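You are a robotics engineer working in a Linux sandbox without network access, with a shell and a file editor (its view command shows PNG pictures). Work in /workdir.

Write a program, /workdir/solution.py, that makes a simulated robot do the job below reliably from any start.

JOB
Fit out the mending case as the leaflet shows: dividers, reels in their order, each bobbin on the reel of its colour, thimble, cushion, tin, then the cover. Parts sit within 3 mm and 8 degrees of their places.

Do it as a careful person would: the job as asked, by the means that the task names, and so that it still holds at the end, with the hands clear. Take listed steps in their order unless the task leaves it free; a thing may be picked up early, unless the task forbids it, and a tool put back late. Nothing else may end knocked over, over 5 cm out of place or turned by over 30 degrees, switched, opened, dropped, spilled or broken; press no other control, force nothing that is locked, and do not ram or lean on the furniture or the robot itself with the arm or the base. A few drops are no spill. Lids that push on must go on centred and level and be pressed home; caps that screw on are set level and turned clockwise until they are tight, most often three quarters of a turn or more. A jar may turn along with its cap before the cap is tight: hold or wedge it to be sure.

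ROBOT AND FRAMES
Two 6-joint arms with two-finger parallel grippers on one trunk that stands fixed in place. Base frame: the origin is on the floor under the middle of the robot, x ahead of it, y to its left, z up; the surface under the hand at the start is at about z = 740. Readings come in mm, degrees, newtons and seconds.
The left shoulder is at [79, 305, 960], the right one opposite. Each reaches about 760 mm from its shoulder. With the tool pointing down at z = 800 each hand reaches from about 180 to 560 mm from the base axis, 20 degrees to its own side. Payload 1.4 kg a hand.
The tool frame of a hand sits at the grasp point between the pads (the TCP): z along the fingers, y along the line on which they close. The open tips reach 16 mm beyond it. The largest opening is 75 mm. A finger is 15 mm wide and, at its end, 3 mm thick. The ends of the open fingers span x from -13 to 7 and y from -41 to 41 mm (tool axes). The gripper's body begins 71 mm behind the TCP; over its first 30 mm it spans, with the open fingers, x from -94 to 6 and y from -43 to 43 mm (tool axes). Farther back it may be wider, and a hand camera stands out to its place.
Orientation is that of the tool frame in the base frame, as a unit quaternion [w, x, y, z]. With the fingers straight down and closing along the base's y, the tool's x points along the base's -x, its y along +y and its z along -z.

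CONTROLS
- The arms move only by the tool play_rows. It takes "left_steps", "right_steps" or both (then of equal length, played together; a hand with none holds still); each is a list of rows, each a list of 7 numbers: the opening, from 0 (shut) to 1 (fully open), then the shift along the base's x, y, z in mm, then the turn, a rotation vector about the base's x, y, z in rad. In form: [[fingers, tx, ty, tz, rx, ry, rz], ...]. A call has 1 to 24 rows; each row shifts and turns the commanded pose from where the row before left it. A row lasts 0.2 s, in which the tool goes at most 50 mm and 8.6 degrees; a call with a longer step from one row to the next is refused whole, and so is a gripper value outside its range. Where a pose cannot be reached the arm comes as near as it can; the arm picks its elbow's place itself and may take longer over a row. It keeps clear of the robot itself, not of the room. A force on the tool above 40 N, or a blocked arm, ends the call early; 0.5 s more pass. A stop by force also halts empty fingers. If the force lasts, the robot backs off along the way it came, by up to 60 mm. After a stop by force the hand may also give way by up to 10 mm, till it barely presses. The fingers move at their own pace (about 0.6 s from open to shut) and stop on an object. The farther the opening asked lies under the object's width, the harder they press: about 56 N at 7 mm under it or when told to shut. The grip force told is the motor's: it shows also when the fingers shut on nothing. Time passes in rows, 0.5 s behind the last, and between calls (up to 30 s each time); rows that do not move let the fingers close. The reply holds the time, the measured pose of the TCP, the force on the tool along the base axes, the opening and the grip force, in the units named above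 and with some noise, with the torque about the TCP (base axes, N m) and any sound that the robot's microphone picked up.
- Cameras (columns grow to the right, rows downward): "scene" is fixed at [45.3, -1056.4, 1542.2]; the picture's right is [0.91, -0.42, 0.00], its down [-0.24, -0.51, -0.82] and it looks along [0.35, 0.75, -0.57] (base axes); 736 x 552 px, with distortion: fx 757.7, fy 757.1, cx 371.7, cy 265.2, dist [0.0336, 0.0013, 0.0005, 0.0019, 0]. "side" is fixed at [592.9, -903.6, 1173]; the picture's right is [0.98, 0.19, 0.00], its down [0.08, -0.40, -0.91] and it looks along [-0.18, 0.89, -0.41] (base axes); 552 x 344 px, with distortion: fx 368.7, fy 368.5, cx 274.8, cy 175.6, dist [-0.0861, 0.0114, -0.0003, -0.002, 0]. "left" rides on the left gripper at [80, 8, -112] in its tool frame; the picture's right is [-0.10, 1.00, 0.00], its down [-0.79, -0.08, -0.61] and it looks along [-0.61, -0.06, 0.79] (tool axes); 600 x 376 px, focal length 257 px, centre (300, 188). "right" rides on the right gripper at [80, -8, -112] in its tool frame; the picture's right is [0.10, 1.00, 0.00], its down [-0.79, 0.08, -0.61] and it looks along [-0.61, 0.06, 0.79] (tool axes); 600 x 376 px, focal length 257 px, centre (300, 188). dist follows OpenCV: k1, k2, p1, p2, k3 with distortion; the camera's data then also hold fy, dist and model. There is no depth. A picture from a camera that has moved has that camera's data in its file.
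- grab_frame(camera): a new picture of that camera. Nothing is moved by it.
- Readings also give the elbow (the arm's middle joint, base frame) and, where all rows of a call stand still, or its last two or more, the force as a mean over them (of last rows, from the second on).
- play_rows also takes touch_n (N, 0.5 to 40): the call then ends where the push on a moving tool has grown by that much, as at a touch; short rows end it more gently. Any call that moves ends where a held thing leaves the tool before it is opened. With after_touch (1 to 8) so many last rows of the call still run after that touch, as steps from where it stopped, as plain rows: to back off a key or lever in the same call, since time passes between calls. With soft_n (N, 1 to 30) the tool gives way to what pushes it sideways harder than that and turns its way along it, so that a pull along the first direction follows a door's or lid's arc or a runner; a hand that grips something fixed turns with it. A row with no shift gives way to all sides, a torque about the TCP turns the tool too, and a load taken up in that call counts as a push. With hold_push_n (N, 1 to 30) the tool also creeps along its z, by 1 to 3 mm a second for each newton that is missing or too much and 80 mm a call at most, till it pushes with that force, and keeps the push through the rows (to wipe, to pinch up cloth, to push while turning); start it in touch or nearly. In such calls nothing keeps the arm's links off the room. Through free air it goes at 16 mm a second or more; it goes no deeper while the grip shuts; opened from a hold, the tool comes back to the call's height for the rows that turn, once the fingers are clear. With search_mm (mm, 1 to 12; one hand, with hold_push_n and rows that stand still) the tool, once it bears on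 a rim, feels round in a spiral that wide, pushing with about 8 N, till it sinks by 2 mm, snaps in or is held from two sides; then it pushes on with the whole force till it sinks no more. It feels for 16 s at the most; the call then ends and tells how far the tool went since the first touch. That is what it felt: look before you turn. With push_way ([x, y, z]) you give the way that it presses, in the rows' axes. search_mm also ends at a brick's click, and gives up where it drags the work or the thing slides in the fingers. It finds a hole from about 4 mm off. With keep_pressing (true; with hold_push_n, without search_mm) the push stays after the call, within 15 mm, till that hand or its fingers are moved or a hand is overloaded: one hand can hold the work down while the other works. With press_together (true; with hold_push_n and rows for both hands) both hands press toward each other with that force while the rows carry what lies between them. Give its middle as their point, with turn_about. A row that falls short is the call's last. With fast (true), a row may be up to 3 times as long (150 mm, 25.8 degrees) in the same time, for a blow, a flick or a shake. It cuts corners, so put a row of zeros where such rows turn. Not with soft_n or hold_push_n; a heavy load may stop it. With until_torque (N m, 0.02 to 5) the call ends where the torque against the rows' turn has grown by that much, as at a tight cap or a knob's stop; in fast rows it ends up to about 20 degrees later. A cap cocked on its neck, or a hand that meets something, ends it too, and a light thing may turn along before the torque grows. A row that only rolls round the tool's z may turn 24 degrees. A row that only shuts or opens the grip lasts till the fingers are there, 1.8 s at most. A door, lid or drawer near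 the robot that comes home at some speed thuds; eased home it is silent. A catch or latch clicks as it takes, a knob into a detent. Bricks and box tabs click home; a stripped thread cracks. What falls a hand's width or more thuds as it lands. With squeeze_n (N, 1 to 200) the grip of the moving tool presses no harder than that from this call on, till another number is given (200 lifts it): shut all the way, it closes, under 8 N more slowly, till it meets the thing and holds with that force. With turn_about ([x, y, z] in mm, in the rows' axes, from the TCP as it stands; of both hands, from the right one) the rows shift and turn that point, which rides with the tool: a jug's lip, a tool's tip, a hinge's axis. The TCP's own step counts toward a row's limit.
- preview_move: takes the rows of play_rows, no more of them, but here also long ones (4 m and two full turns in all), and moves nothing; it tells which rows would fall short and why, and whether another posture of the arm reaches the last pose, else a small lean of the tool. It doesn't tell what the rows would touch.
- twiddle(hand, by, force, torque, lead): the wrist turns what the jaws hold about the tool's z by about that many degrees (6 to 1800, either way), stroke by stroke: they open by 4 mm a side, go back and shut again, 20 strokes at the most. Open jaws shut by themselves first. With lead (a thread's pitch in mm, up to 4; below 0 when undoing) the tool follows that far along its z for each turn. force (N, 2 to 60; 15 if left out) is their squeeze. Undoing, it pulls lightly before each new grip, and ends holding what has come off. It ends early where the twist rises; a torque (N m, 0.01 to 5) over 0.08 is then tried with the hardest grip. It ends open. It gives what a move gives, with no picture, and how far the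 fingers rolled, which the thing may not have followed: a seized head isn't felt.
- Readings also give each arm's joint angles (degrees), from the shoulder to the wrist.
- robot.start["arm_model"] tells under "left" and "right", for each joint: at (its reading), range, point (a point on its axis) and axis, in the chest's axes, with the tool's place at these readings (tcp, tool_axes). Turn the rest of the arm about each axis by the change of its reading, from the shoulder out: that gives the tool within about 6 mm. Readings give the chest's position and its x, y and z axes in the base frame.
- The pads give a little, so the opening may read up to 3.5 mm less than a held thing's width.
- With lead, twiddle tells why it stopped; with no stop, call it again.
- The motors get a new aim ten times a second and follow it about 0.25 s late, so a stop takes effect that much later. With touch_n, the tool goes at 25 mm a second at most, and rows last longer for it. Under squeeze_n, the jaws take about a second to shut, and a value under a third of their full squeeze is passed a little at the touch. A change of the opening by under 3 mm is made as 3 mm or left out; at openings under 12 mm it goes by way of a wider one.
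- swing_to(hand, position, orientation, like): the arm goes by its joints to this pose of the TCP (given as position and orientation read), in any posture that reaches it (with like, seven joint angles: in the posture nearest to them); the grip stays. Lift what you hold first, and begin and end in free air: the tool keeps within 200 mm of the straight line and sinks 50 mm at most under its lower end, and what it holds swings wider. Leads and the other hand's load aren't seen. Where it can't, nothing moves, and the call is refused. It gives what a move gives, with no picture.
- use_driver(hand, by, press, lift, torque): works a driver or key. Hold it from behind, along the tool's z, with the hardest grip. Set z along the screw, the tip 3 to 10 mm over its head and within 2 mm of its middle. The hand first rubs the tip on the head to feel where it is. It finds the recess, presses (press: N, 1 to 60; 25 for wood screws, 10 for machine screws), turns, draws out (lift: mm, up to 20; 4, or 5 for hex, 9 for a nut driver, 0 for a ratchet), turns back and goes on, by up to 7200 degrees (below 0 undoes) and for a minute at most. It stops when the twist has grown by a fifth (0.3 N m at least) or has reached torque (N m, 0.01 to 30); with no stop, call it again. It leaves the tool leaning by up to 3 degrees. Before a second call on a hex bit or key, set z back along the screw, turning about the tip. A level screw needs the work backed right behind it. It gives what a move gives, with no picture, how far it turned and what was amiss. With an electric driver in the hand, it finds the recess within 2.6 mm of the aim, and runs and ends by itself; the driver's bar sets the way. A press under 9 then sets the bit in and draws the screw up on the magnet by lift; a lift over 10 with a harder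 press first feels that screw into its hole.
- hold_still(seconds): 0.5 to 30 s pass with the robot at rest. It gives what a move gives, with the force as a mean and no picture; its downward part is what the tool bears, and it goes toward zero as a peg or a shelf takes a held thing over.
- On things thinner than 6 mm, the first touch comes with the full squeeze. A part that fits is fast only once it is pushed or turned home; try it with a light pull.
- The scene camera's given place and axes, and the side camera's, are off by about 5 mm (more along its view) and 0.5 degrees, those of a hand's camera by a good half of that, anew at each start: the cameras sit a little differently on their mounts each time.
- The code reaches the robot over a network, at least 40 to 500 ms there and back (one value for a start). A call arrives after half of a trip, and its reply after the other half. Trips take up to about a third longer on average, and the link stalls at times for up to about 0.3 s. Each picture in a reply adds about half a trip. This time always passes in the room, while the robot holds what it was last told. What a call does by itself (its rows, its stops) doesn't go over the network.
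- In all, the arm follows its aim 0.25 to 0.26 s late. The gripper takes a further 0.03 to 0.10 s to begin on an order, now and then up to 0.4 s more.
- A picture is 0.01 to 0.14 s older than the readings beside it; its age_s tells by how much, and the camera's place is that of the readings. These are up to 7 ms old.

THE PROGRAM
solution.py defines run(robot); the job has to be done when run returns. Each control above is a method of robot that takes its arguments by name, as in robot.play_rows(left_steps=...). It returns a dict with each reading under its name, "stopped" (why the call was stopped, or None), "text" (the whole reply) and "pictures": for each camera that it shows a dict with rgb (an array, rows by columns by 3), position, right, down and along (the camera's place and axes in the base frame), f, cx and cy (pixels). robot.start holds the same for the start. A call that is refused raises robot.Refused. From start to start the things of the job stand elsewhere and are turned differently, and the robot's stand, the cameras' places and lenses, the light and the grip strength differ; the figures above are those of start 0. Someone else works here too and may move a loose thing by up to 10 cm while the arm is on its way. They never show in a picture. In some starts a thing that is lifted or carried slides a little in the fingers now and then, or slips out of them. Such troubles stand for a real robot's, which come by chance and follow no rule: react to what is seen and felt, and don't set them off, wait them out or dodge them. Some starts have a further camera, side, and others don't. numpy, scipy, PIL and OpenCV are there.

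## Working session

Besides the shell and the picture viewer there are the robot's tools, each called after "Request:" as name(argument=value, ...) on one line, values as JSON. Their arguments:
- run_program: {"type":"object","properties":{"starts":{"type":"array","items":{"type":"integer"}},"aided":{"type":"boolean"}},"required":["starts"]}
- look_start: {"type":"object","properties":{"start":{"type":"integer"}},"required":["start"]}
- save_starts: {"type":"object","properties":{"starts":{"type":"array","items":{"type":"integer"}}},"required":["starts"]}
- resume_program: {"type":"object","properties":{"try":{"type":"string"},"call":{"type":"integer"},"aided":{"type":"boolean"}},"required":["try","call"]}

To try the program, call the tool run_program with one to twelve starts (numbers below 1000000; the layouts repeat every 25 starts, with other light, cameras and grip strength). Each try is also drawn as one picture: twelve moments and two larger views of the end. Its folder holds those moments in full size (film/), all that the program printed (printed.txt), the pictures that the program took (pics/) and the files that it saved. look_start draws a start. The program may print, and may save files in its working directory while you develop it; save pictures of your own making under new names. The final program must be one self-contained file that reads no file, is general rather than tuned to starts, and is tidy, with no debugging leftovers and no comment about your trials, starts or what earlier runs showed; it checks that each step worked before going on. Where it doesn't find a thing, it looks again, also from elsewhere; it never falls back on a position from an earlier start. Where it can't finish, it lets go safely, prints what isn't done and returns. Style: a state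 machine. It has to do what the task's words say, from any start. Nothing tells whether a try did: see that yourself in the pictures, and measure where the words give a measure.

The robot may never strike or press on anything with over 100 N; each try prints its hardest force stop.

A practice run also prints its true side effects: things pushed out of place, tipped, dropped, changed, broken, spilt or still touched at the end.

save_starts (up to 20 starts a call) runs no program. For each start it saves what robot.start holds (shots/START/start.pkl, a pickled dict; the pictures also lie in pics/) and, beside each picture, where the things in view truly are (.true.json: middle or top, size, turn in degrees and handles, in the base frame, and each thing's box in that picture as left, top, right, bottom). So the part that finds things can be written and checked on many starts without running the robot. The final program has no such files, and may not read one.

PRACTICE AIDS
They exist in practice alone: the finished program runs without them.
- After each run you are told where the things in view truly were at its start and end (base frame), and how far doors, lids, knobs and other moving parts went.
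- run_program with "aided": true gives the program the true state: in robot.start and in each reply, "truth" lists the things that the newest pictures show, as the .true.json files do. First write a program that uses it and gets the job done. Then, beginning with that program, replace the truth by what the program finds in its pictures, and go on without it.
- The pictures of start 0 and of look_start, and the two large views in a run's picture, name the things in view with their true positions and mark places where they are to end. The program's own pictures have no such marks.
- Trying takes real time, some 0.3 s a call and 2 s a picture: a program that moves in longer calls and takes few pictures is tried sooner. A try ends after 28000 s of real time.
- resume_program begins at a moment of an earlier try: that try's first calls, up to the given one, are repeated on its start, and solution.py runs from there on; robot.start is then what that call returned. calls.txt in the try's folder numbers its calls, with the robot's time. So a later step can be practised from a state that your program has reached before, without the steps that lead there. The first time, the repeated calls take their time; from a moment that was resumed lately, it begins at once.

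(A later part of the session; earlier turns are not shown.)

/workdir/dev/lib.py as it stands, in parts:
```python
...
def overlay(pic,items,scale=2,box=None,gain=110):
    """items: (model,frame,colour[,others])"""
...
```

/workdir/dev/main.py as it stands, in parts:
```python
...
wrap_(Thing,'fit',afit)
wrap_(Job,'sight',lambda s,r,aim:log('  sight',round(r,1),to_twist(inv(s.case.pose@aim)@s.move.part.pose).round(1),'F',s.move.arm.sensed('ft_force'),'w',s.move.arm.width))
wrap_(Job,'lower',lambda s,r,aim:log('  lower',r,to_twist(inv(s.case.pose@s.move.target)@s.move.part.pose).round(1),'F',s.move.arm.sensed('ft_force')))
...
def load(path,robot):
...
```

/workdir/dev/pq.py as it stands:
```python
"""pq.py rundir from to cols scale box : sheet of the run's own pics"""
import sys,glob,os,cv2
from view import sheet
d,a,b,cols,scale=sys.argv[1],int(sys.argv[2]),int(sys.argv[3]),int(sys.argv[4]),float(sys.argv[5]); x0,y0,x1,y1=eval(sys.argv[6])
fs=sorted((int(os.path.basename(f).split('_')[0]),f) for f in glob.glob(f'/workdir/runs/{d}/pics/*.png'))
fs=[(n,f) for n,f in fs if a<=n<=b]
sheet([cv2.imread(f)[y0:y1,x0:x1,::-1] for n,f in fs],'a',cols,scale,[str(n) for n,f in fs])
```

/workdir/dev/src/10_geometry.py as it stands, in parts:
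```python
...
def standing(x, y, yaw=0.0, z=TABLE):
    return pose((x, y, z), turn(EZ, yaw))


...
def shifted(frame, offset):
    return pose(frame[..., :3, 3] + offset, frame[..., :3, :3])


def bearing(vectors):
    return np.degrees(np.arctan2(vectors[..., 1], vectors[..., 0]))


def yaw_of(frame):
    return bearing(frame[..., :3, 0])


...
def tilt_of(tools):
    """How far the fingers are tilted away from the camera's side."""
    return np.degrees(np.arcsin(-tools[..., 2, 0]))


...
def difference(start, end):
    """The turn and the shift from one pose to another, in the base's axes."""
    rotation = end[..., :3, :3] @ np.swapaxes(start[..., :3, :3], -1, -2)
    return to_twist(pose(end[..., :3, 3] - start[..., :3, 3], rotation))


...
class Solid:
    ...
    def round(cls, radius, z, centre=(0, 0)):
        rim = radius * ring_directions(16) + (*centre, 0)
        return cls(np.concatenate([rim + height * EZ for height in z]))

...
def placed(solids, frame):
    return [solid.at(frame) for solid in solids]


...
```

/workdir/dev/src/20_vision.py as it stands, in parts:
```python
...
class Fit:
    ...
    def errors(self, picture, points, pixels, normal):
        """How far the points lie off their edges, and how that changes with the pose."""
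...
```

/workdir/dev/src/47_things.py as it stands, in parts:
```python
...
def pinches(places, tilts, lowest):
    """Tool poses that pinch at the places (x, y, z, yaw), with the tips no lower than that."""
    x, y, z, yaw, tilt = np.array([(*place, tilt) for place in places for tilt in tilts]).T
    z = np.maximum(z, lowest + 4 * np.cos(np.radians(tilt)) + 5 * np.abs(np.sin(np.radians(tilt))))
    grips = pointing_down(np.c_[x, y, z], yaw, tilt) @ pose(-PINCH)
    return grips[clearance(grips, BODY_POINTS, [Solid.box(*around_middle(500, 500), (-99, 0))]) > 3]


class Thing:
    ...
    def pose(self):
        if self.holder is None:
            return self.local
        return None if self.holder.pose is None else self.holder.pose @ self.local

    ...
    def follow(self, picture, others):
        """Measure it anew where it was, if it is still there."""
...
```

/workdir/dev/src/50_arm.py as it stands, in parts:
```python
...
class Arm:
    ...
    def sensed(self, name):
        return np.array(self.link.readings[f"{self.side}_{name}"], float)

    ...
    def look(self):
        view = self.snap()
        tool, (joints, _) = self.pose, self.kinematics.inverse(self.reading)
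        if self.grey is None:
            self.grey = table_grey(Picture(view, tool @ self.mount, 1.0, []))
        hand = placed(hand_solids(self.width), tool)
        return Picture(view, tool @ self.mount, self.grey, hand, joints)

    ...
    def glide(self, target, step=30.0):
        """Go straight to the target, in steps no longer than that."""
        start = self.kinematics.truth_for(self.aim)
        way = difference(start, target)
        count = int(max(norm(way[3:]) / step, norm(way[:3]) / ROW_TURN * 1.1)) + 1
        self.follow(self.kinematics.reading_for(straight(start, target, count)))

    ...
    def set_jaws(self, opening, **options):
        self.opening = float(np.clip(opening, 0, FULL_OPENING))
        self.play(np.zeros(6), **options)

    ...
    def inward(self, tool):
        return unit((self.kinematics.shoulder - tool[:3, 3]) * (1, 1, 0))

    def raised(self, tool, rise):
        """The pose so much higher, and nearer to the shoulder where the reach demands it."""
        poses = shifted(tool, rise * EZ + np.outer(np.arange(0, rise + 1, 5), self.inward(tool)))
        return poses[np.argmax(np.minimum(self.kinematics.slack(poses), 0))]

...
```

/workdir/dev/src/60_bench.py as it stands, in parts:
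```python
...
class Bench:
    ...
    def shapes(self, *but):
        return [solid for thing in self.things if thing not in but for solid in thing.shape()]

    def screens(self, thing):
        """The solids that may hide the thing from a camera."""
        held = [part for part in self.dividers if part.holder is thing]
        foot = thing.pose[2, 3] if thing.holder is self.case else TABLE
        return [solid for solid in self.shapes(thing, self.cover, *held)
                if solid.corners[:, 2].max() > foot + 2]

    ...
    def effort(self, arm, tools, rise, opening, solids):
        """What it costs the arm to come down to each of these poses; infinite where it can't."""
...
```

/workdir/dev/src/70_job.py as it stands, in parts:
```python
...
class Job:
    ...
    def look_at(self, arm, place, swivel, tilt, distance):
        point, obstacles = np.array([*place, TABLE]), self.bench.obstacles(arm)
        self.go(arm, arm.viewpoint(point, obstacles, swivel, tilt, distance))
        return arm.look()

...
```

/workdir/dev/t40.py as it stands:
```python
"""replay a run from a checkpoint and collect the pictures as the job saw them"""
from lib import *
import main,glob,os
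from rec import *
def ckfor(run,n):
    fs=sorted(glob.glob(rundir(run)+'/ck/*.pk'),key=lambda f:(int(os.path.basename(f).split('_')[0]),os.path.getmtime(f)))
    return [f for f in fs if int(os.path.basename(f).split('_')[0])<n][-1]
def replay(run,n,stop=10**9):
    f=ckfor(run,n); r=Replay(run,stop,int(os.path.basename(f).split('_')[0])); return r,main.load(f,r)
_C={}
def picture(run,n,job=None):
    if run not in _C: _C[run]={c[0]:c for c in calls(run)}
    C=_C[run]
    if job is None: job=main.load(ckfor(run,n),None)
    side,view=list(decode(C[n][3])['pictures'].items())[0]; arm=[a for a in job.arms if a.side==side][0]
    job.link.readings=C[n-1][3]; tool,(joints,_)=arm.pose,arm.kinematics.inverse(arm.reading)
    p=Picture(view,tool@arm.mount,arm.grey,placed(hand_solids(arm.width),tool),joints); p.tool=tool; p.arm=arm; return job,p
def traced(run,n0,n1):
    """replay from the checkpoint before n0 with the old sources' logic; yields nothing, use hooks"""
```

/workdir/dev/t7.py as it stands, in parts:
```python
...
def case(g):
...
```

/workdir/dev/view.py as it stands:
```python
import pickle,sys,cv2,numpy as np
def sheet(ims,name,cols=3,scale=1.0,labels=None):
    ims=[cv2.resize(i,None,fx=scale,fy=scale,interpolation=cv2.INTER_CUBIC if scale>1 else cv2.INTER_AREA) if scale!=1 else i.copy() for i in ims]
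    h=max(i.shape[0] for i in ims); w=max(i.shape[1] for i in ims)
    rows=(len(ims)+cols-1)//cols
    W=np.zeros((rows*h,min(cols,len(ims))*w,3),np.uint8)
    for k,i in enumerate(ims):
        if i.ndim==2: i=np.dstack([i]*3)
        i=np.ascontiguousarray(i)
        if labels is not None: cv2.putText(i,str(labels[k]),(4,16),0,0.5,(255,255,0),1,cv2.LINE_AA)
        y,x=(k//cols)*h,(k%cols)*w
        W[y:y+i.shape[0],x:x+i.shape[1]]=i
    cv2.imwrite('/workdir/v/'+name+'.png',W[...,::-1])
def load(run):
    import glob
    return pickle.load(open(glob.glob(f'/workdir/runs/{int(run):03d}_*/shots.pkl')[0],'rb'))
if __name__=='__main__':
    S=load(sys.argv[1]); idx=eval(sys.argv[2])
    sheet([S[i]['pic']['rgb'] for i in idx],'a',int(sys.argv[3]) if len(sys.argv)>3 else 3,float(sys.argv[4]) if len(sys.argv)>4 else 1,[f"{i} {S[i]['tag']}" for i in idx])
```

```bash
cd /workdir/dev; cat > t72.py <<'E'
from lib import *
import t40,main
ims=[];lab=[]
job,ps=pickle.load(open('/tmp/survey_026_start29.pk','rb'))
cover=job.bench.cover; cover.local=None
P=ps[:4]+[t40.picture('026_start29',n)[1] for n in (887,890,893)]
job4,ps4=pickle.load(open('/tmp/survey_020_start4.pk','rb'))
P+=ps4[1:3]+ps4[19:22]
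for p in P:
    g=standing(800,412,70)
    f=cover.fit(p,g,job.bench.screens(cover) ,WIDE)
    print(p.eye.round(),f'{f.support:.2f} {f.count:.0f}',f.pose[:3,3].round(1),round(yaw_of(f.pose),1))
    ims.append(overlay(p,[(COVER,f.pose,(255,0,0))],.8))
sheet(ims,'a',4,1)
E
python t72.py; sed -n '/^def overlay/,/^def /p' lib.py
```

```text
[472. 163. 938.] 0.59 47 [802.9 410.1 740.6] 73.5
[478. 295. 955.] 0.60 93 [799.9 410.5 739.4] 73.5
[488. 430. 956.] 0.66 153 [801.8 414.1 739.9] 73.4
[ 391.  442. 1003.] 0.90 35 [802.  409.8 740.3] 73.2
[603. 132. 868.] 0.81 171 [799.3 418.  738.5] 70.4
[554. 303. 934.] 0.20 12 [803.6 412.4 740.4] 71.1
[524. 173. 920.] 0.83 226 [807.3 415.4 737.3] 75.2
[481. 295. 954.] 0.63 104 [799.6 414.2 739.7] 74.0
[467. 424. 940.] 0.74 145 [800.  415.3 739.7] 73.9
[459. 212. 970.] 0.56 111 [801.2 414.7 739.6] 72.9
[483. 348. 951.] 0.61 166 [795.3 415.7 738.8] 71.9
[ 369.  398. 1002.] 0.68 158 [799.8 415.8 740. ] 70.6
def overlay(pic,items,scale=2,box=None,gain=110):
    """items: (model,frame,colour[,others])"""
    if box is None: box=(0,0,*pic.size)
    x0,y0,x1,y1=[int(v) for v in box]; x0=max(x0,0); y0=max(y0,0)
    img=cv2.resize(np.clip(pic.rgb[y0:y1,x0:x1]*gain,0,255).astype(np.uint8),None,fx=scale,fy=scale,interpolation=cv2.INTER_CUBIC)
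    for model,frame,col,*o in items:
        if isinstance(model,np.ndarray): P=apply(frame,model)
        else:
            e=model.edges_seen_from(apply(inv(frame),pic.eye)); P=apply(frame,e[:,0]); P=P[pic.shows(P,*o)]
        for u in (pic.project(P)-[x0,y0]+.5)*scale-.5:
            if np.abs(u).max()<1e4: cv2.circle(img,(int(u[0]*16),int(u[1]*16)),14,col,-1,cv2.LINE_AA,4)
    return img
def around(pic,point,r=45):
```

View /workdir/v/a.png

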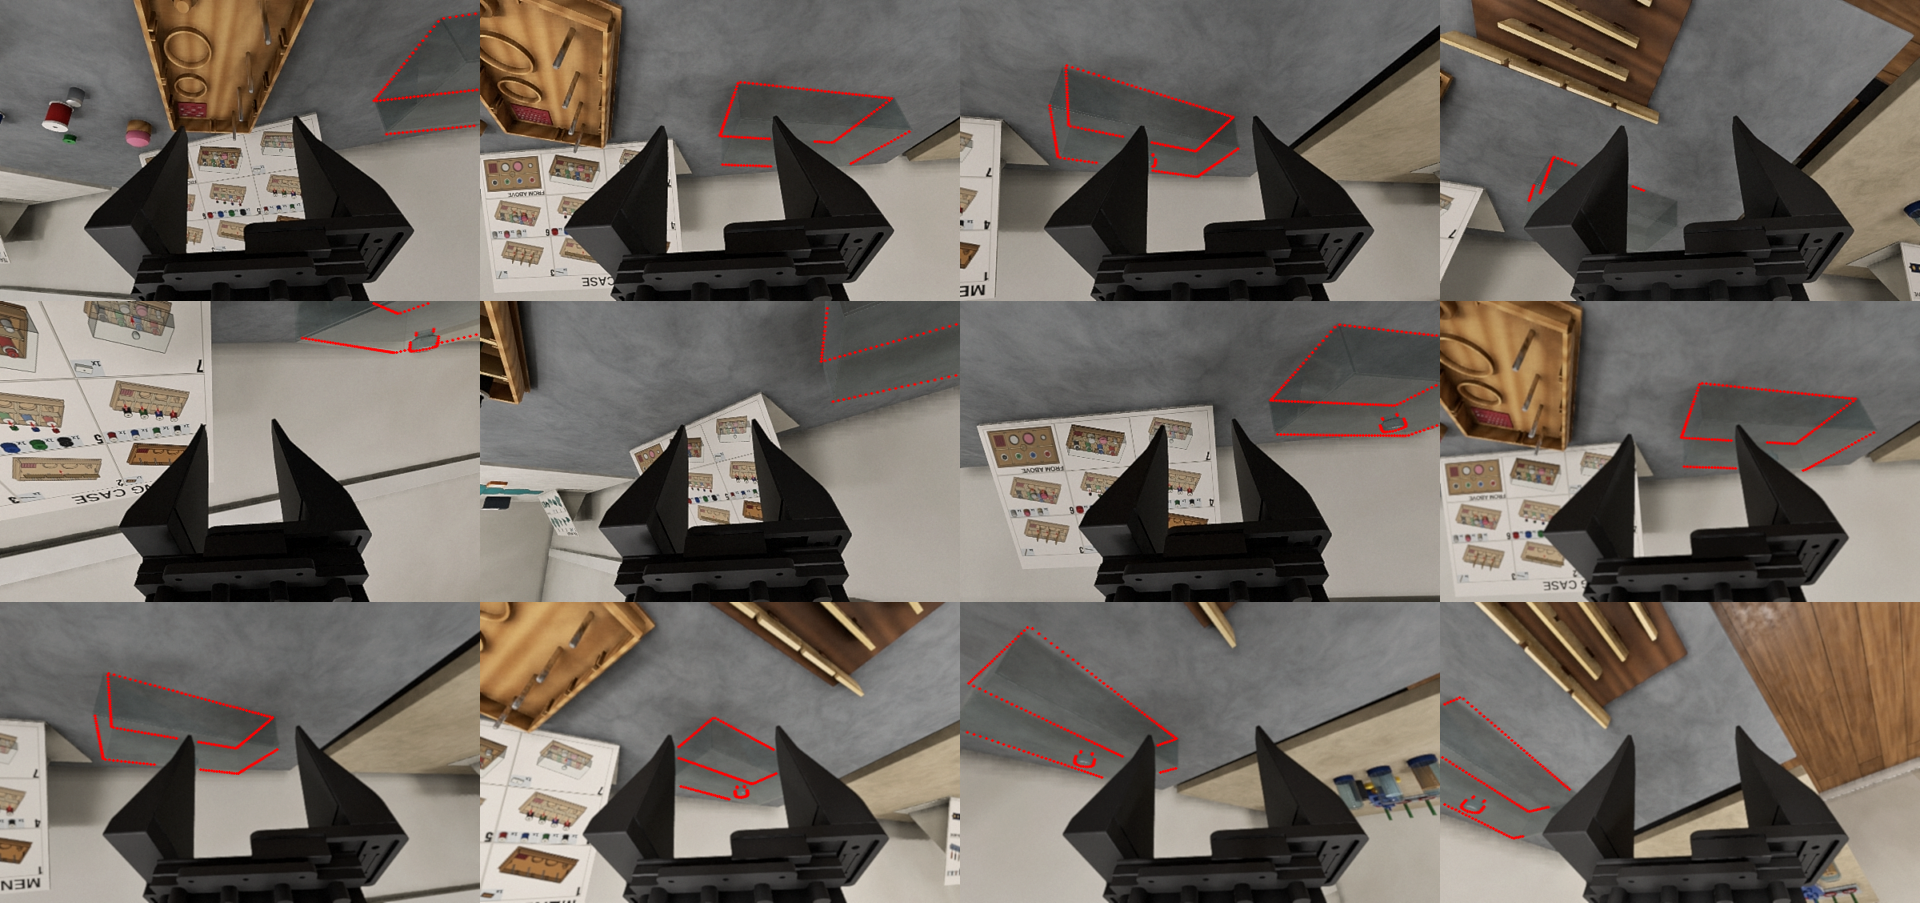

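```bash
cd /workdir/dev; cat >> exps.py <<'E'
def drag(job,log):
    b=job.bench; c=b.cover; c.put(standing(800,413,73.5)); arm=job.arms[1]
    for sw in (-20,20):
        p=job.look_at(arm,c.pose[:2,3],sw,25,280); f=c.follow(p,b.screens(c)); log('cover',c.pose[:3,3].round(1),yaw_of(c.pose))
    inw=arm.inward(c.pose); spot=c.pose[:3,3]+50*inw
    tools=pinches([(spot[0],spot[1],0,bearing(-inw))],range(20,71,5),TABLE+COVER_HEIGHT)
    cost=b.effort(arm,tools,HOVER,0,b.shapes(c)); log(cost,tilt_of(tools)); tool=tools[np.argmin(cost+.3*tilt_of(tools))]
    arm.set_jaws(0); job.go(arm,arm.raised(tool,40)); arm.look()
    arm.glide(shifted(tool,8*EZ),12)
    for dz in (4,0,-3,-6):
        arm.glide(shifted(tool,dz*EZ),3); log(dz,difference(tool,arm.pose).round(1),arm.sensed('ft_force'))
    for k in (10,20,30,40):
        arm.glide(shifted(tool,-6*EZ+k*inw),4); log(k,difference(tool,arm.pose).round(1),arm.sensed('ft_force')); arm.look()
    arm.glide(arm.raised(arm.pose,30),8); arm.set_jaws(75)
    c.put(shifted(c.pose,20*inw))
    for sw in (-20,20):
        p=job.look_at(arm,c.pose[:2,3],sw,25,280); f=c.follow(p,b.screens(c)); log('cover',c.pose[:3,3].round(1),yaw_of(c.pose))
E
head -5 exps.py; ls ../runs/026_start29/ck | sort -n | tail -8; echo '{"ck":"/workdir/runs/026_start29/ck/893_PLAN.pk","exp":"drag"}' > cfg.json
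```

```text
from lib import *
def truth(job,arm):
    r=job.link.robot.grab_frame(camera=arm.side)
    return {t['name']:t for t in r.get('truth',[])} if isinstance(r.get('truth'),list) else r.get('truth')
def thimble(job,log):
880_CHECK.pk
882_PICK.pk
882_PLAN.pk
887_PLAN.pk
887_RECOVER.pk
887_SEARCH.pk
893_PLAN.pk
893_RECOVER.pk
```

Request:
resume_program(try="026_start29", call=893)

```text
start 29: the program ran to its end; ended at 1000 s after 35 calls; force stops 0; side effects: none; picture: runs/029_start29/film.png
truly, at the start (base frame, mm): mending case middle [665.0, 64.0, 771.0], turned -33.0 degrees; long divider middle [551.0, 340.0, 758.0], turned -98.0 degrees; short divider middle [432.0, 358.0, 758.0], turned -98.0 degrees; short divider middle [472.0, 352.0, 758.0], turned -98.0 degrees; short divider middle [511.0, 346.0, 758.0], turned -98.0 degrees; red cotton reel middle [631.0, -191.0, 759.0], turned -146.0 degrees; red bobbin middle [534.0, -256.0, 746.0], turned -163.0 degrees; blue cotton reel middle [592.0, -301.0, 759.0], turned 93.0 degrees; blue bobbin middle [428.0, -140.0, 746.0], turned 64.0 degrees; green cotton reel middle [453.0, -288.0, 759.0], turned -54.0 degrees; green bobbin middle [699.0, -290.0, 746.0], turned -166.0 degrees; black cotton reel middle [470.0, -38.0, 759.0], turned -165.0 degrees; black bobbin middle [450.0, 102.0, 746.0], turned 116.0 degrees; thimble middle [620.0, -136.0, 751.0], turned -146.0 degrees; pin cushion middle [730.0, -137.0, 760.0], turned -78.0 degrees; button tin middle [507.0, -140.0, 763.0], turned 4.0 degrees
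truly, at the end (base frame, mm): mending case middle [489.0, 40.0, 771.0], turned -78.0 degrees; long divider middle [489.0, 41.0, 760.0], turned 102.0 degrees; short divider middle [489.0, 40.0, 760.0], turned -168.0 degrees; short divider middle [477.0, 99.0, 760.0], turned -168.0 degrees; red cotton reel middle [502.0, 135.0, 767.0], turned 166.0 degrees; red bobbin middle [503.0, 135.0, 792.0], turned -106.0 degrees; blue cotton reel middle [515.0, 77.0, 767.0], turned 148.0 degrees; blue bobbin middle [515.0, 76.0, 792.0], turned 76.0 degrees; green cotton reel middle [528.0, 18.0, 767.0], turned 18.0 degrees; green bobbin middle [528.0, 17.0, 792.0], turned -122.0 degrees; black cotton reel middle [540.0, -41.0, 767.0], turned -125.0 degrees; black bobbin middle [540.0, -41.0, 792.0], turned 115.0 degrees; thimble middle [438.0, 121.0, 772.0], turned -119.0 degrees; pin cushion middle [451.0, 63.0, 768.0], turned -21.0 degrees; button tin middle [463.0, 3.0, 771.0], turned 61.0 degrees; case cover middle [814.0, 408.0, 782.0], turned -105.0 degrees
```

```bash
cd /workdir/runs/029_start29; cat log.txt | cut -c1-200; cd /workdir/dev; python pq.py /workdir/runs/029_start29 893 930 4 0.75
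```

```text
896    fit cover 5 0.70 237 [-0.1  0.1  2.7  0.4 -2.5 -2.2]
896 cover [802.5 412.6 737.8] 76.22111538874817
899    fit cover 5 0.70 205 [-0.  -0.  -1.8  2.7 -1.  -2.8]
899 cover [804.  415.1 737.2] 74.42815798573099
899 [ inf  inf  inf  inf  inf  inf  inf 14.2  0.   0.   0. ] [20. 25. 30. 35. 40. 45. 50. 55. 60. 65. 70.]
905 4 [ 0.1 -0.   0.1  0.1  1.3  6.1] [-3.3  0.1  1.3]
906 0 [0.1 0.1 0.1 0.2 0.9 1.2] [-5.4 -0.4  1.7]
907 -3 [ 0.1 -0.   0.1  0.6  1.5 -0.6] [-2.6 -0.6  0. ]
908 -6 [ 0.1 -1.2  0.2  3.1  1.8 -0.8] [5.3 0.4 0.7]
909 10 [ 0.2 -1.5  0.1 -6.5 -0.1 -0.3] [5.7 1.2 0.7]
912 20 [  0.2  -1.6   0.1 -15.7  -2.    0.1] [7.7 1.6 0.2]
915 30 [  0.2  -1.6   0.1 -25.2  -3.1  -0.3] [4.1 1.  0.7]
918 40 [  0.2  -1.4   0.1 -35.9  -4.8  -0.1] [3.4 0.2 0.4]
925    fit cover 5 0.60 203 [-0.  -0.   0.8  4.3 -4.5 -1.7]
925 cover [789.8 414.9 738.3] 75.24173066176
928    fit cover 5 0.77 228 [ -0.   -0.   -0.8   4.8 -12.1  -2.7]
928 cover [802.7 416.5 737.3] 74.45652938779337Traceback (most recent call last):
  File "/workdir/dev/pq.py", line 4, in <module>
    d,a,b,cols,scale=sys.argv[1],int(sys.argv[2]),int(sys.argv[3]),int(sys.argv[4]),float(sys.argv[5]); x0,y0,x1,y1=eval(sys.argv[6])
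                                                                                                                         ~~~~~~~~^^^
IndexError: list index out of range
```

```bash
cd /workdir/dev; python pq.py /workdir/runs/029_start29 893 930 3 0.8 "(0,0,600,376)"; ls ../runs/029_start29/ ../runs/029_start29/film
```

```text
../runs/029_start29/:
calls.pkl
calls.txt
film
film.png
log.txt
pics
printed.txt
solution.py

../runs/029_start29/film:
00_0s.png
01_35s.png
02_69s.png
03_127s.png
04_179s.png
05_249s.png
06_345s.png
07_479s.png
08_622s.png
09_768s.png
10_899s.png
11_1000s.pngTraceback (most recent call last):
  File "/workdir/dev/pq.py", line 7, in <module>
    sheet([cv2.imread(f)[y0:y1,x0:x1,::-1] for n,f in fs],'a',cols,scale,[str(n) for n,f in fs])
    ~~~~~^^^^^^^^^^^^^^^^^^^^^^^^^^^^^^^^^^^^^^^^^^^^^^^^^^^^^^^^^^^^^^^^^^^^^^^^^^^^^^^^^^^^^^^
  File "/workdir/dev/view.py", line 4, in sheet
    h=max(i.shape[0] for i in ims); w=max(i.shape[1] for i in ims)
ValueError: max() iterable argument is empty
```

```bash
cd /workdir/dev; ls ../runs/029_start29/pics | head -30; python pq.py /workdir/runs/029_start29 0 40 3 0.8 "(0,0,600,376)"
```

```text
951_left.json
951_left.png
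954_left.json
954_left.png
957_left.json
957_left.png
961_left.json
961_left.png
969_left.json
969_left.png
972_left.json
972_left.png
975_left.json
975_left.png
978_left.json
978_left.png
984_left.json
984_left.png
987_left.json
987_left.pngTraceback (most recent call last):
  File "/workdir/dev/pq.py", line 7, in <module>
    sheet([cv2.imread(f)[y0:y1,x0:x1,::-1] for n,f in fs],'a',cols,scale,[str(n) for n,f in fs])
    ~~~~~^^^^^^^^^^^^^^^^^^^^^^^^^^^^^^^^^^^^^^^^^^^^^^^^^^^^^^^^^^^^^^^^^^^^^^^^^^^^^^^^^^^^^^^
  File "/workdir/dev/view.py", line 4, in sheet
    h=max(i.shape[0] for i in ims); w=max(i.shape[1] for i in ims)
ValueError: max() iterable argument is empty
```

```bash
cd /workdir/dev; python pq.py /workdir/runs/029_start29 953 990 3 0.85 "(0,0,600,376)"
```

```text
Traceback (most recent call last):
  File "/workdir/dev/pq.py", line 7, in <module>
    sheet([cv2.imread(f)[y0:y1,x0:x1,::-1] for n,f in fs],'a',cols,scale,[str(n) for n,f in fs])
    ~~~~~^^^^^^^^^^^^^^^^^^^^^^^^^^^^^^^^^^^^^^^^^^^^^^^^^^^^^^^^^^^^^^^^^^^^^^^^^^^^^^^^^^^^^^^
  File "/workdir/dev/view.py", line 4, in sheet
    h=max(i.shape[0] for i in ims); w=max(i.shape[1] for i in ims)
ValueError: max() iterable argument is empty
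```

View /workdir/v/a.png

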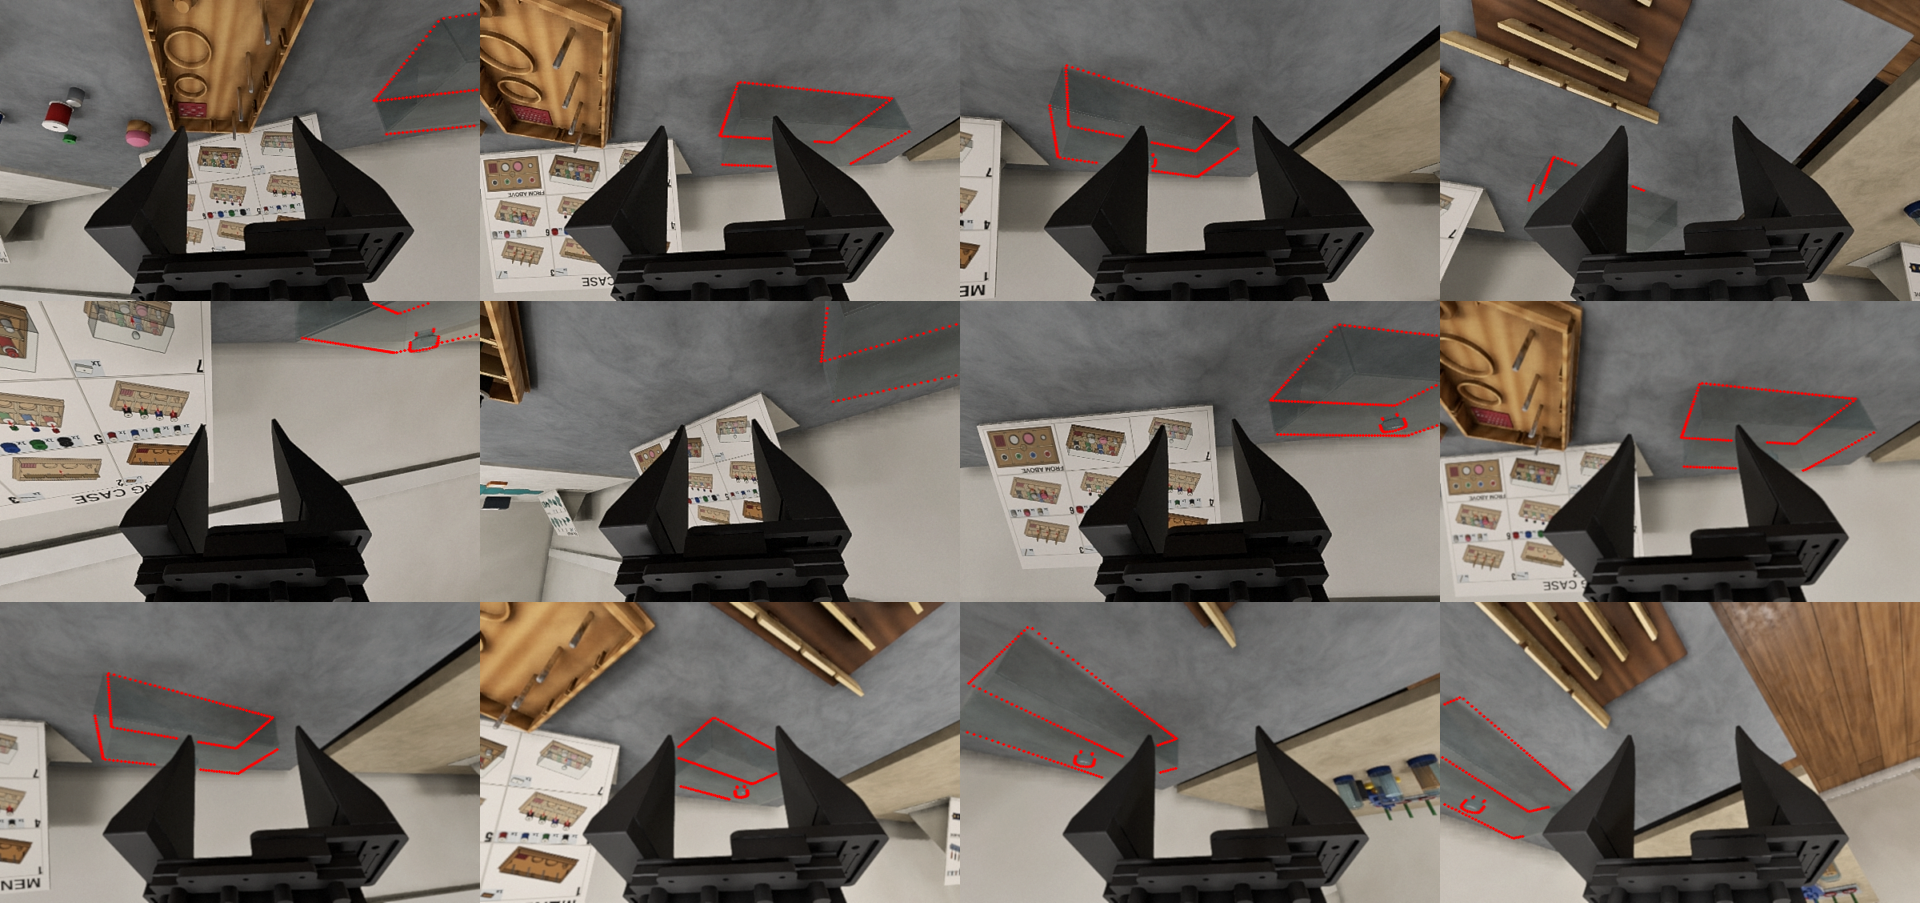

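```bash
cd /workdir/dev; cat > pq.py <<'E'
import sys,glob,cv2,os
from view import sheet
if os.path.exists('/workdir/v/a.png'): os.remove('/workdir/v/a.png')
d=sys.argv[1]; d=d if os.path.isdir(d) else glob.glob(f'/workdir/runs/*{d.replace("s","_start")}')[-1]
a,b,cols,scale=int(sys.argv[2]),int(sys.argv[3]),int(sys.argv[4]),float(sys.argv[5]); x0,y0,x1,y1=eval(sys.argv[6]) if len(sys.argv)>6 else (0,0,600,376)
fs=sorted((int(os.path.basename(f).split('_')[0]),f) for f in glob.glob(d+'/pics/*.png'))
fs=[(n,f) for n,f in fs if a<=n<=b]
sheet([cv2.imread(f)[y0:y1,x0:x1,::-1] for n,f in fs],'a',cols,scale,[str(n) for n,f in fs]); print([n for n,f in fs])
E
cat >> lib.py <<'E'
E
sed -n 1,12p view.py; python pq.py 029s29 953 990 3 0.8
```

```text
import pickle,sys,cv2,numpy as np
def sheet(ims,name,cols=3,scale=1.0,labels=None):
    ims=[cv2.resize(i,None,fx=scale,fy=scale,interpolation=cv2.INTER_CUBIC if scale>1 else cv2.INTER_AREA) if scale!=1 else i.copy() for i in ims]
    h=max(i.shape[0] for i in ims); w=max(i.shape[1] for i in ims)
    rows=(len(ims)+cols-1)//cols
    W=np.zeros((rows*h,min(cols,len(ims))*w,3),np.uint8)
    for k,i in enumerate(ims):
        if i.ndim==2: i=np.dstack([i]*3)
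        i=np.ascontiguousarray(i)
        if labels is not None: cv2.putText(i,str(labels[k]),(4,16),0,0.5,(255,255,0),1,cv2.LINE_AA)
        y,x=(k//cols)*h,(k%cols)*w
        W[y:y+i.shape[0],x:x+i.shape[1]]=i
[954, 957, 961, 969, 972, 975, 978, 984, 987]
```

View /workdir/v/a.png

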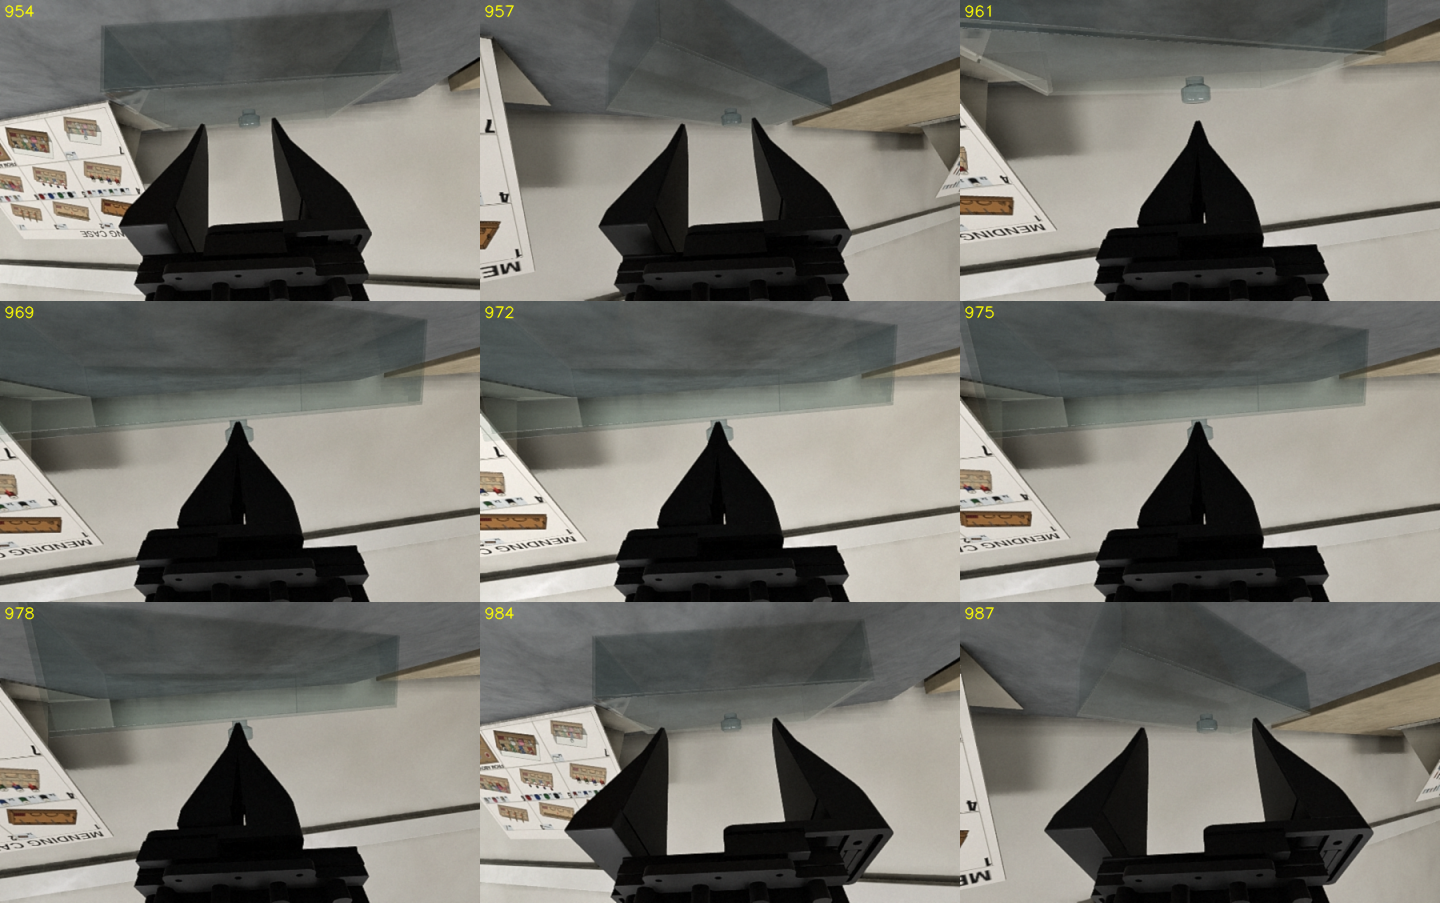

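```bash
cd /workdir/dev; python - <<'E'
s=open('exps.py').read()
s=s.replace("for dz in (4,0,-3,-6):","for dz in (0,-6,-12,-18,-24):").replace("shifted(tool,-6*EZ+k*inw)","shifted(tool,-24*EZ+k*inw)").replace("c.put(standing(800,413,73.5))","c.put(standing(808,413,74.5))").replace("arm.glide(arm.raised(arm.pose,30),8); arm.set_jaws(75)","arm.glide(shifted(tool,30*EZ+40*inw),8); arm.set_jaws(75)")
open('exps.py','w').write(s)
E
grep -n "found case\|STATE PULL" ../runs/026_start29/log.txt | head; python - <<'E'
import sys; sys.path.insert(0,'/workdir/dev')
import main
from lib import *
j=main.load('/workdir/runs/026_start29/ck/893_PLAN.pk',None); print(j.case.pose[:3,3],yaw_of(j.case.pose)); print(j.arms[1].kinematics.errors.round(2))
E
```

```text
68:151 STATE PULL_CASE left [-95. -67.  35.] tilt 30 [648.  64.] by [   0.    0.  -45. -188.  -24.    0.] t=172 cpu=24
None [474.17  38.98 740.56] -78.18433011708633
None [ 0.03  1.58 -0.58  5.14 -0.2  -1.48  0.11 -0.63  0.   -0.11  1.45  0.04 -0.1  -0.27 -0.18 -1.55  2.25  1.06  0.18  1.07  0.39  0.27  0.14]
```

Request:
resume_program(try="026_start29", call=893)

```text
start 29: the program ran to its end; ended at 1002 s after 36 calls; force stops 0; side effects: none; picture: runs/030_start29/film.png
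truly, at the start (base frame, mm): mending case middle [665.0, 64.0, 771.0], turned -33.0 degrees; long divider middle [551.0, 340.0, 758.0], turned -98.0 degrees; short divider middle [432.0, 358.0, 758.0], turned -98.0 degrees; short divider middle [472.0, 352.0, 758.0], turned -98.0 degrees; short divider middle [511.0, 346.0, 758.0], turned -98.0 degrees; red cotton reel middle [631.0, -191.0, 759.0], turned -146.0 degrees; red bobbin middle [534.0, -256.0, 746.0], turned -163.0 degrees; blue cotton reel middle [592.0, -301.0, 759.0], turned 93.0 degrees; blue bobbin middle [428.0, -140.0, 746.0], turned 64.0 degrees; green cotton reel middle [453.0, -288.0, 759.0], turned -54.0 degrees; green bobbin middle [699.0, -290.0, 746.0], turned -166.0 degrees; black cotton reel middle [470.0, -38.0, 759.0], turned -165.0 degrees; black bobbin middle [450.0, 102.0, 746.0], turned 116.0 degrees; thimble middle [620.0, -136.0, 751.0], turned -146.0 degrees; pin cushion middle [730.0, -137.0, 760.0], turned -78.0 degrees; button tin middle [507.0, -140.0, 763.0], turned 4.0 degrees
truly, at the end (base frame, mm): mending case middle [489.0, 40.0, 771.0], turned -78.0 degrees; long divider middle [489.0, 41.0, 760.0], turned 102.0 degrees; short divider middle [489.0, 40.0, 760.0], turned -168.0 degrees; short divider middle [477.0, 99.0, 760.0], turned -168.0 degrees; red cotton reel middle [502.0, 135.0, 767.0], turned 166.0 degrees; red bobbin middle [503.0, 135.0, 792.0], turned -106.0 degrees; blue cotton reel middle [515.0, 77.0, 767.0], turned 148.0 degrees; blue bobbin middle [515.0, 76.0, 792.0], turned 76.0 degrees; green cotton reel middle [528.0, 18.0, 767.0], turned 18.0 degrees; black cotton reel middle [540.0, -41.0, 767.0], turned -125.0 degrees; black bobbin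 middle [540.0, -41.0, 792.0], turned 115.0 degrees; thimble middle [438.0, 121.0, 772.0], turned -119.0 degrees; pin cushion middle [451.0, 63.0, 768.0], turned -21.0 degrees; case cover middle [814.0, 408.0, 782.0], turned -105.0 degrees; divider rest middle [492.0, 349.0, 748.0], turned -98.0 degrees; leaflet middle [931.0, -42.0, 873.0], turned -91.0 degrees
```

```bash
cd /workdir/runs; cat $(ls -d 0*_start29 | tail -1)/log.txt | cut -c1-200
```

```text
896    fit cover 5 0.69 231 [-0.1  0.2  1.3 -2.6  6.2 -1.8]
896 cover [801.3 412.2 738.2] 75.82861530701915
899    fit cover 5 0.76 223 [-0.  -0.1 -1.6  3.1 -0.5 -2.8]
899 cover [802.6 415.  737.2] 74.20050026318066
899 [  inf   inf   inf   inf   inf   inf   inf 10.67  0.    0.    0.  ] [20. 25. 30. 35. 40. 45. 50. 55. 60. 65. 70.]
905 0 [-0.2 -0.2  0.3 -0.1  1.1  1. ] [0.1 0.1 0.7]
906 -6 [-0.1 -0.9  0.2  2.9  1.4 -1.5] [-1.9 -0.4  1.9]
907 -12 [ 0.2 -2.2  0.3  5.8  2.2 -2.8] [-3.9 -1.2  3.1]
908 -18 [ 0.3 -3.3  0.3  8.4  2.9 -3.8] [ 1.8 -0.2  4.1]
909 -24 [ 0.5 -4.4  0.3 10.9  2.5 -4.5] [-0.4  1.   4.7]
910 10 [ 0.6 -5.1  0.3  3.2  1.2 -3.9] [5.3 0.8 4.1]
913 20 [ 0.6 -5.1  0.2 -5.9 -0.4 -3.6] [3.8 0.9 4.1]
916 30 [  0.6  -5.1   0.2 -16.6  -2.   -2.9] [5.5 0.3 1.3]
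919 40 [  0.6  -5.1   0.3 -26.3  -2.4  -3.3] [ 3.  -0.5  4.6]
926    fit cover 5 0.57 192 [-0.  -0.   0.6  4.6 -5.  -1.1]
926 cover [788.9 415.  738.9] 74.82565162999025
929    fit cover 5 0.80 233 [ -0.   -0.1  -0.4   5.3 -12.8  -2.2]
929 cover [802.6 416.7 737.8] 74.46945061366613
```

```bash
cd /workdir/dev
cat > t73.py <<'E'
import main
from lib import *
import glob
for f in ['/workdir/runs/026_start29/ck/893_PLAN.pk']+[sorted(glob.glob(f'/workdir/runs/026_start{s}/ck/*PLAN.pk'))[0] for s in (25,26,27,28,30,31,32,33,34)]:
    j=main.load(f,None); b=j.bench; c=b.cover; arm=j.arms[1]; best=None
    for r in range(740,790,2):
        src=standing(60+r*np.cos(.15),300+r*np.sin(.15),74)
        t=src@c.turns[:,None]@c.grips
        e=b.effort(arm,t,HOVER,c.opening,placed(c.solids,src))
        if np.isfinite(e).any(): best=(r,tilt_of(t[np.unravel_index(np.argmin(e),e.shape)]).round(),e.min().round())
    print(f[-30:],best)
E
python t73.py
```

```text
None uns/026_start29/ck/893_PLAN.pk (758, np.float64(76.0), np.float64(45.0))
None uns/026_start25/ck/103_PLAN.pk (758, np.float64(76.0), np.float64(54.0))
None uns/026_start26/ck/103_PLAN.pk (758, np.float64(76.0), np.float64(52.0))
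None uns/026_start27/ck/215_PLAN.pk (756, np.float64(76.0), np.float64(48.0))
None uns/026_start28/ck/103_PLAN.pk (760, np.float64(76.0), np.float64(54.0))
None uns/026_start30/ck/103_PLAN.pk (758, np.float64(76.0), np.float64(49.0))
None uns/026_start31/ck/103_PLAN.pk (760, np.float64(76.0), np.float64(53.0))
None uns/026_start32/ck/102_PLAN.pk (758, np.float64(76.0), np.float64(50.0))
None uns/026_start33/ck/103_PLAN.pk (756, np.float64(76.0), np.float64(53.0))
None uns/026_start34/ck/103_PLAN.pk (756, np.float64(76.0), np.float64(44.0))
```

```bash
cd /workdir; python - <<'E'
import pickle,glob
f=sorted(glob.glob('shots/*/start.pkl'))[0]
s=pickle.load(open(f,'rb'))
m=s['arm_model']['left']
print(m if not isinstance(m,dict) else {k:v for k,v in m.items()})
E
grep -n "" dev/kin.py | sed -n 1,30p | cut -c1-160; grep -h "hold cover" runs/02[2-6]_*/log.txt | head -30; grep -h "STATE PICK cover" runs/02[2-6]_*/log.txt | awk '{print $7}' | tr '\n' ' '
```

```text
{'at': [-15.93, 6.24, 0.0, 102.36, 71.34, 90.45, -15.77], 'range': [[-148.0, 173.0], [-88.0, 118.0], [0.0, 0.0], [2.0, 175.0], [-88.0, 88.0], [2.0, 178.0], [-118.0, 118.0]], 'point': [[60.0, 300.0, -40.9], [79.2, 305.5, 0.0], [79.2, 305.5, 0.0], [106.8, 313.3, 262.4], [348.5, 382.3, 241.2], [386.6, 393.2, 167.2], [348.6, 382.6, 131.9]], 'axis': [[0.0, 0.0, -1.0], [-0.2745, 0.9616, 0.0], [0.0, 0.0, 0.0], [-0.2745, 0.9616, 0.0], [-0.2745, 0.9616, 0.0], [0.9616, 0.2745, 0.0012], [0.001, -0.0078, 1.0]], 'slides': [False, False, False, False, False, False, False], 'tcp': [304.4, 383.6, 0.9], 'tool_axes': [[-1.0, -0.0028, 0.001], [-0.0028, 1.0, 0.0079], [-0.001, 0.0078, -1.0]]}
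1:import numpy as np
2:from scipy.spatial.transform import Rotation as Rot
3:rad=np.radians; deg=np.degrees
4:def rx(a): return Rot.from_rotvec([rad(a),0,0]).as_matrix()
5:def ry(a): return Rot.from_rotvec([0,rad(a),0]).as_matrix()
6:def rz(a): return Rot.from_rotvec([0,0,rad(a)]).as_matrix()
7:def pose(R=np.eye(3),p=(0,0,0)):
8:    T=np.eye(4); T[:3,:3]=R; T[:3,3]=p; return T
9:def inv(T):
10:    return pose(T[:3,:3].T,-T[:3,:3].T@T[:3,3])
11:SIDE={'left':1,'right':-1}
12:L1,L2,BEND,L3,TOOL=264.0,252.2,13.76,74.0,np.array([44.0,0,166.3])
13:def ik(side,T):
14:    R,p=T[:3,:3],T[:3,3]
15:    w=p-R@TOOL-np.array([60,300*SIDE[side],960])
16:    a1=deg(np.arctan2(w[1],w[0]))
17:    pitch,a5,a6=Rot.from_matrix(rz(-a1)@R).as_euler('YXZ',degrees=True)
18:    pitch%=360
19:    r=np.hypot(w[0],w[1])-20-L3*np.sin(rad(pitch)); z=w[2]-L3*np.cos(rad(pitch))
20:    d=np.hypot(r,z)
21:    c=(d*d-L1*L1-L2*L2)/(2*L1*L2)
22:    e=np.arccos(np.clip(c,-1,1))
23:    a2=deg(np.arctan2(r,z)-np.arctan2(L2*np.sin(e),L1+L2*np.cos(e)))
24:    a3=deg(e)+BEND
25:    return np.array([a1,a2,a3,pitch-a2-a3,a5,a6]),d
26:def fk(side,q):
27:    a1,a2,a3,a4,a5,a6=q
28:    p=a2+a3+a4
29:    v=np.array([20.,0,0])+ry(a2)@[0,0,L1]+ry(a2+a3-BEND)@[0,0,L2]+ry(p)@[0,0,L3]
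30:    R=rz(a1)@ry(p)@rx(a5)@rz(a6)
694   hold cover [-0.1  0.1  0.2  0.1 -0.8  0.2] F [1.1 0.2 1.1] w 23.8
718   hold cover [ 0.2  0.1 -0.2  0.4 -0.7 -0.9] F [2.2 0.3 1.3] w 24.8
716   hold cover [ 0.  -0.1 -0.2 -0.   0.8  2. ] F [ 2.5 -1.5  1.5] w 25.0
739   hold cover [ 0.1  0.2  0.  -0.5  0.2 -0.5] F [-8.6  1.5  0.1] w 24.8
826   hold cover [-0.   0.2  0.1  0.5 -0.  -0.7] F [-9.1 -2.3  0.8] w 25.1
850   hold cover [-0.1 -0.   0.3  0.3  1.4  0.2] F [-3.5 -0.7 -0.5] w 24.9
814   hold cover [-0.1 -0.   0.  -0.3  0.1  0.5] F [2.8 0.4 2.8] w 24.9
839   hold cover [ 0.1 -0.1  0.1  0.3  0.4 -0.5] F [ 4.8 -1.5  2.7] w 25.1
765   hold cover [-0.1  0.   0.   0.  -0.5  0.6] F [ 0.7 -1.   1.2] w 23.6
789   hold cover [-0.  -0.1  0.   0.   0.1  0. ] F [-2.1  0.1  0. ] w 24.7
696   hold cover [-0.2  0.2 -0.4 -1.5 -0.4 -1.7] F [-5.  -1.2 -0.3] w 25.0
720   hold cover [-0.1  0.2 -0.1 -0.3  0.2 -1.1] F [-3.5  0.4  0. ] w 25.0
764   hold cover [-0.1 -0.1 -0.3  0.9  0.1  0.3] F [-1.7 -0.7  0.8] w 24.9
788   hold cover [-0.  -0.2  0.3  1.1  0.6  0.3] F [2.7 0.7 1.1] w 25.1
959   hold cover [ 0.1 -0.3  0.1  0.7 -0.   0.9] F [2.5 0.6 0.2] w 24.9
989   hold cover [-0.   0.  -0.3  0.5 -0.1  0.7] F [-3.8 -0.2  0.1] w 24.8
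811   hold cover [-0.3 -0.4  0.   0.1 -0.3  1.8] F [ 2.  -0.3  1.2] w 24.3
842   hold cover [-0.1 -0.3  0.2  0.   0.  -0.5] F [-7.8  1.5  0.5] w 24.6
922   hold cover [-0.2  0.4 -0.2 -0.3  0.  -1.5] F [-8.1  0.9  0.5] w 25.1
674   hold cover [-0.1 -0.  -0.2  0.9  0.   0.8] F [-4.4 -0.3  0.9] w 24.9
698   hold cover [ 0.1 -0.   0.   1.2  0.  -0.3] F [-1.2  0.9  0.2] w 24.9
733   hold cover [-0.   0.2 -0.1  0.3 -0.4 -0.3] F [ 0.  -0.6  0.7] w 24.9
761   hold cover [ 0.2 -0.2  0.4  0.2 -0.5 -1. ] F [-4.5 -0.7 -0.2] w 24.8
785   hold cover [-0.2  0.   0.2  0.1 -0.6  1.5] F [-4.   2.9 -0.4] w 24.8
899   hold cover [ 0.  -0.2  0.1  1.   0.4  0.1] F [3.  0.9 3.2] w 25.0
923   hold cover [-0.   0.1  0.1  0.5  0.6 -1.1] F [-3.6 -0.3  0.4] w 25.0
741   hold cover [ 0.  -0.  -0.1 -0.  -0.3  0.6] F [-0.2  0.1  1.8] w 24.8
765   hold cover [ 0.1 -0.4 -0.2  1.5  0.1  1.1] F [1.3 0.2 0.2] w 24.8
796   hold cover [-0.2 -0.2  0.1  0.1  0.4  0.4] F [ 0.  -0.1  1. ] w 25.1
688   hold cover [-0.3  0.1  0.1 -0.1 -0.6 -1.4] F [0.1 0.  0.3] w 24.9
55 25 50 25 60 60 60 65 65 70 70 70 70 35 20 40 20 50 15 40 40 15 70 70 45 25 70 40 70 70 25 25 25 50 45 25 25 70 25 65 40 20 76 76 76 25 20 55 25 20 
```

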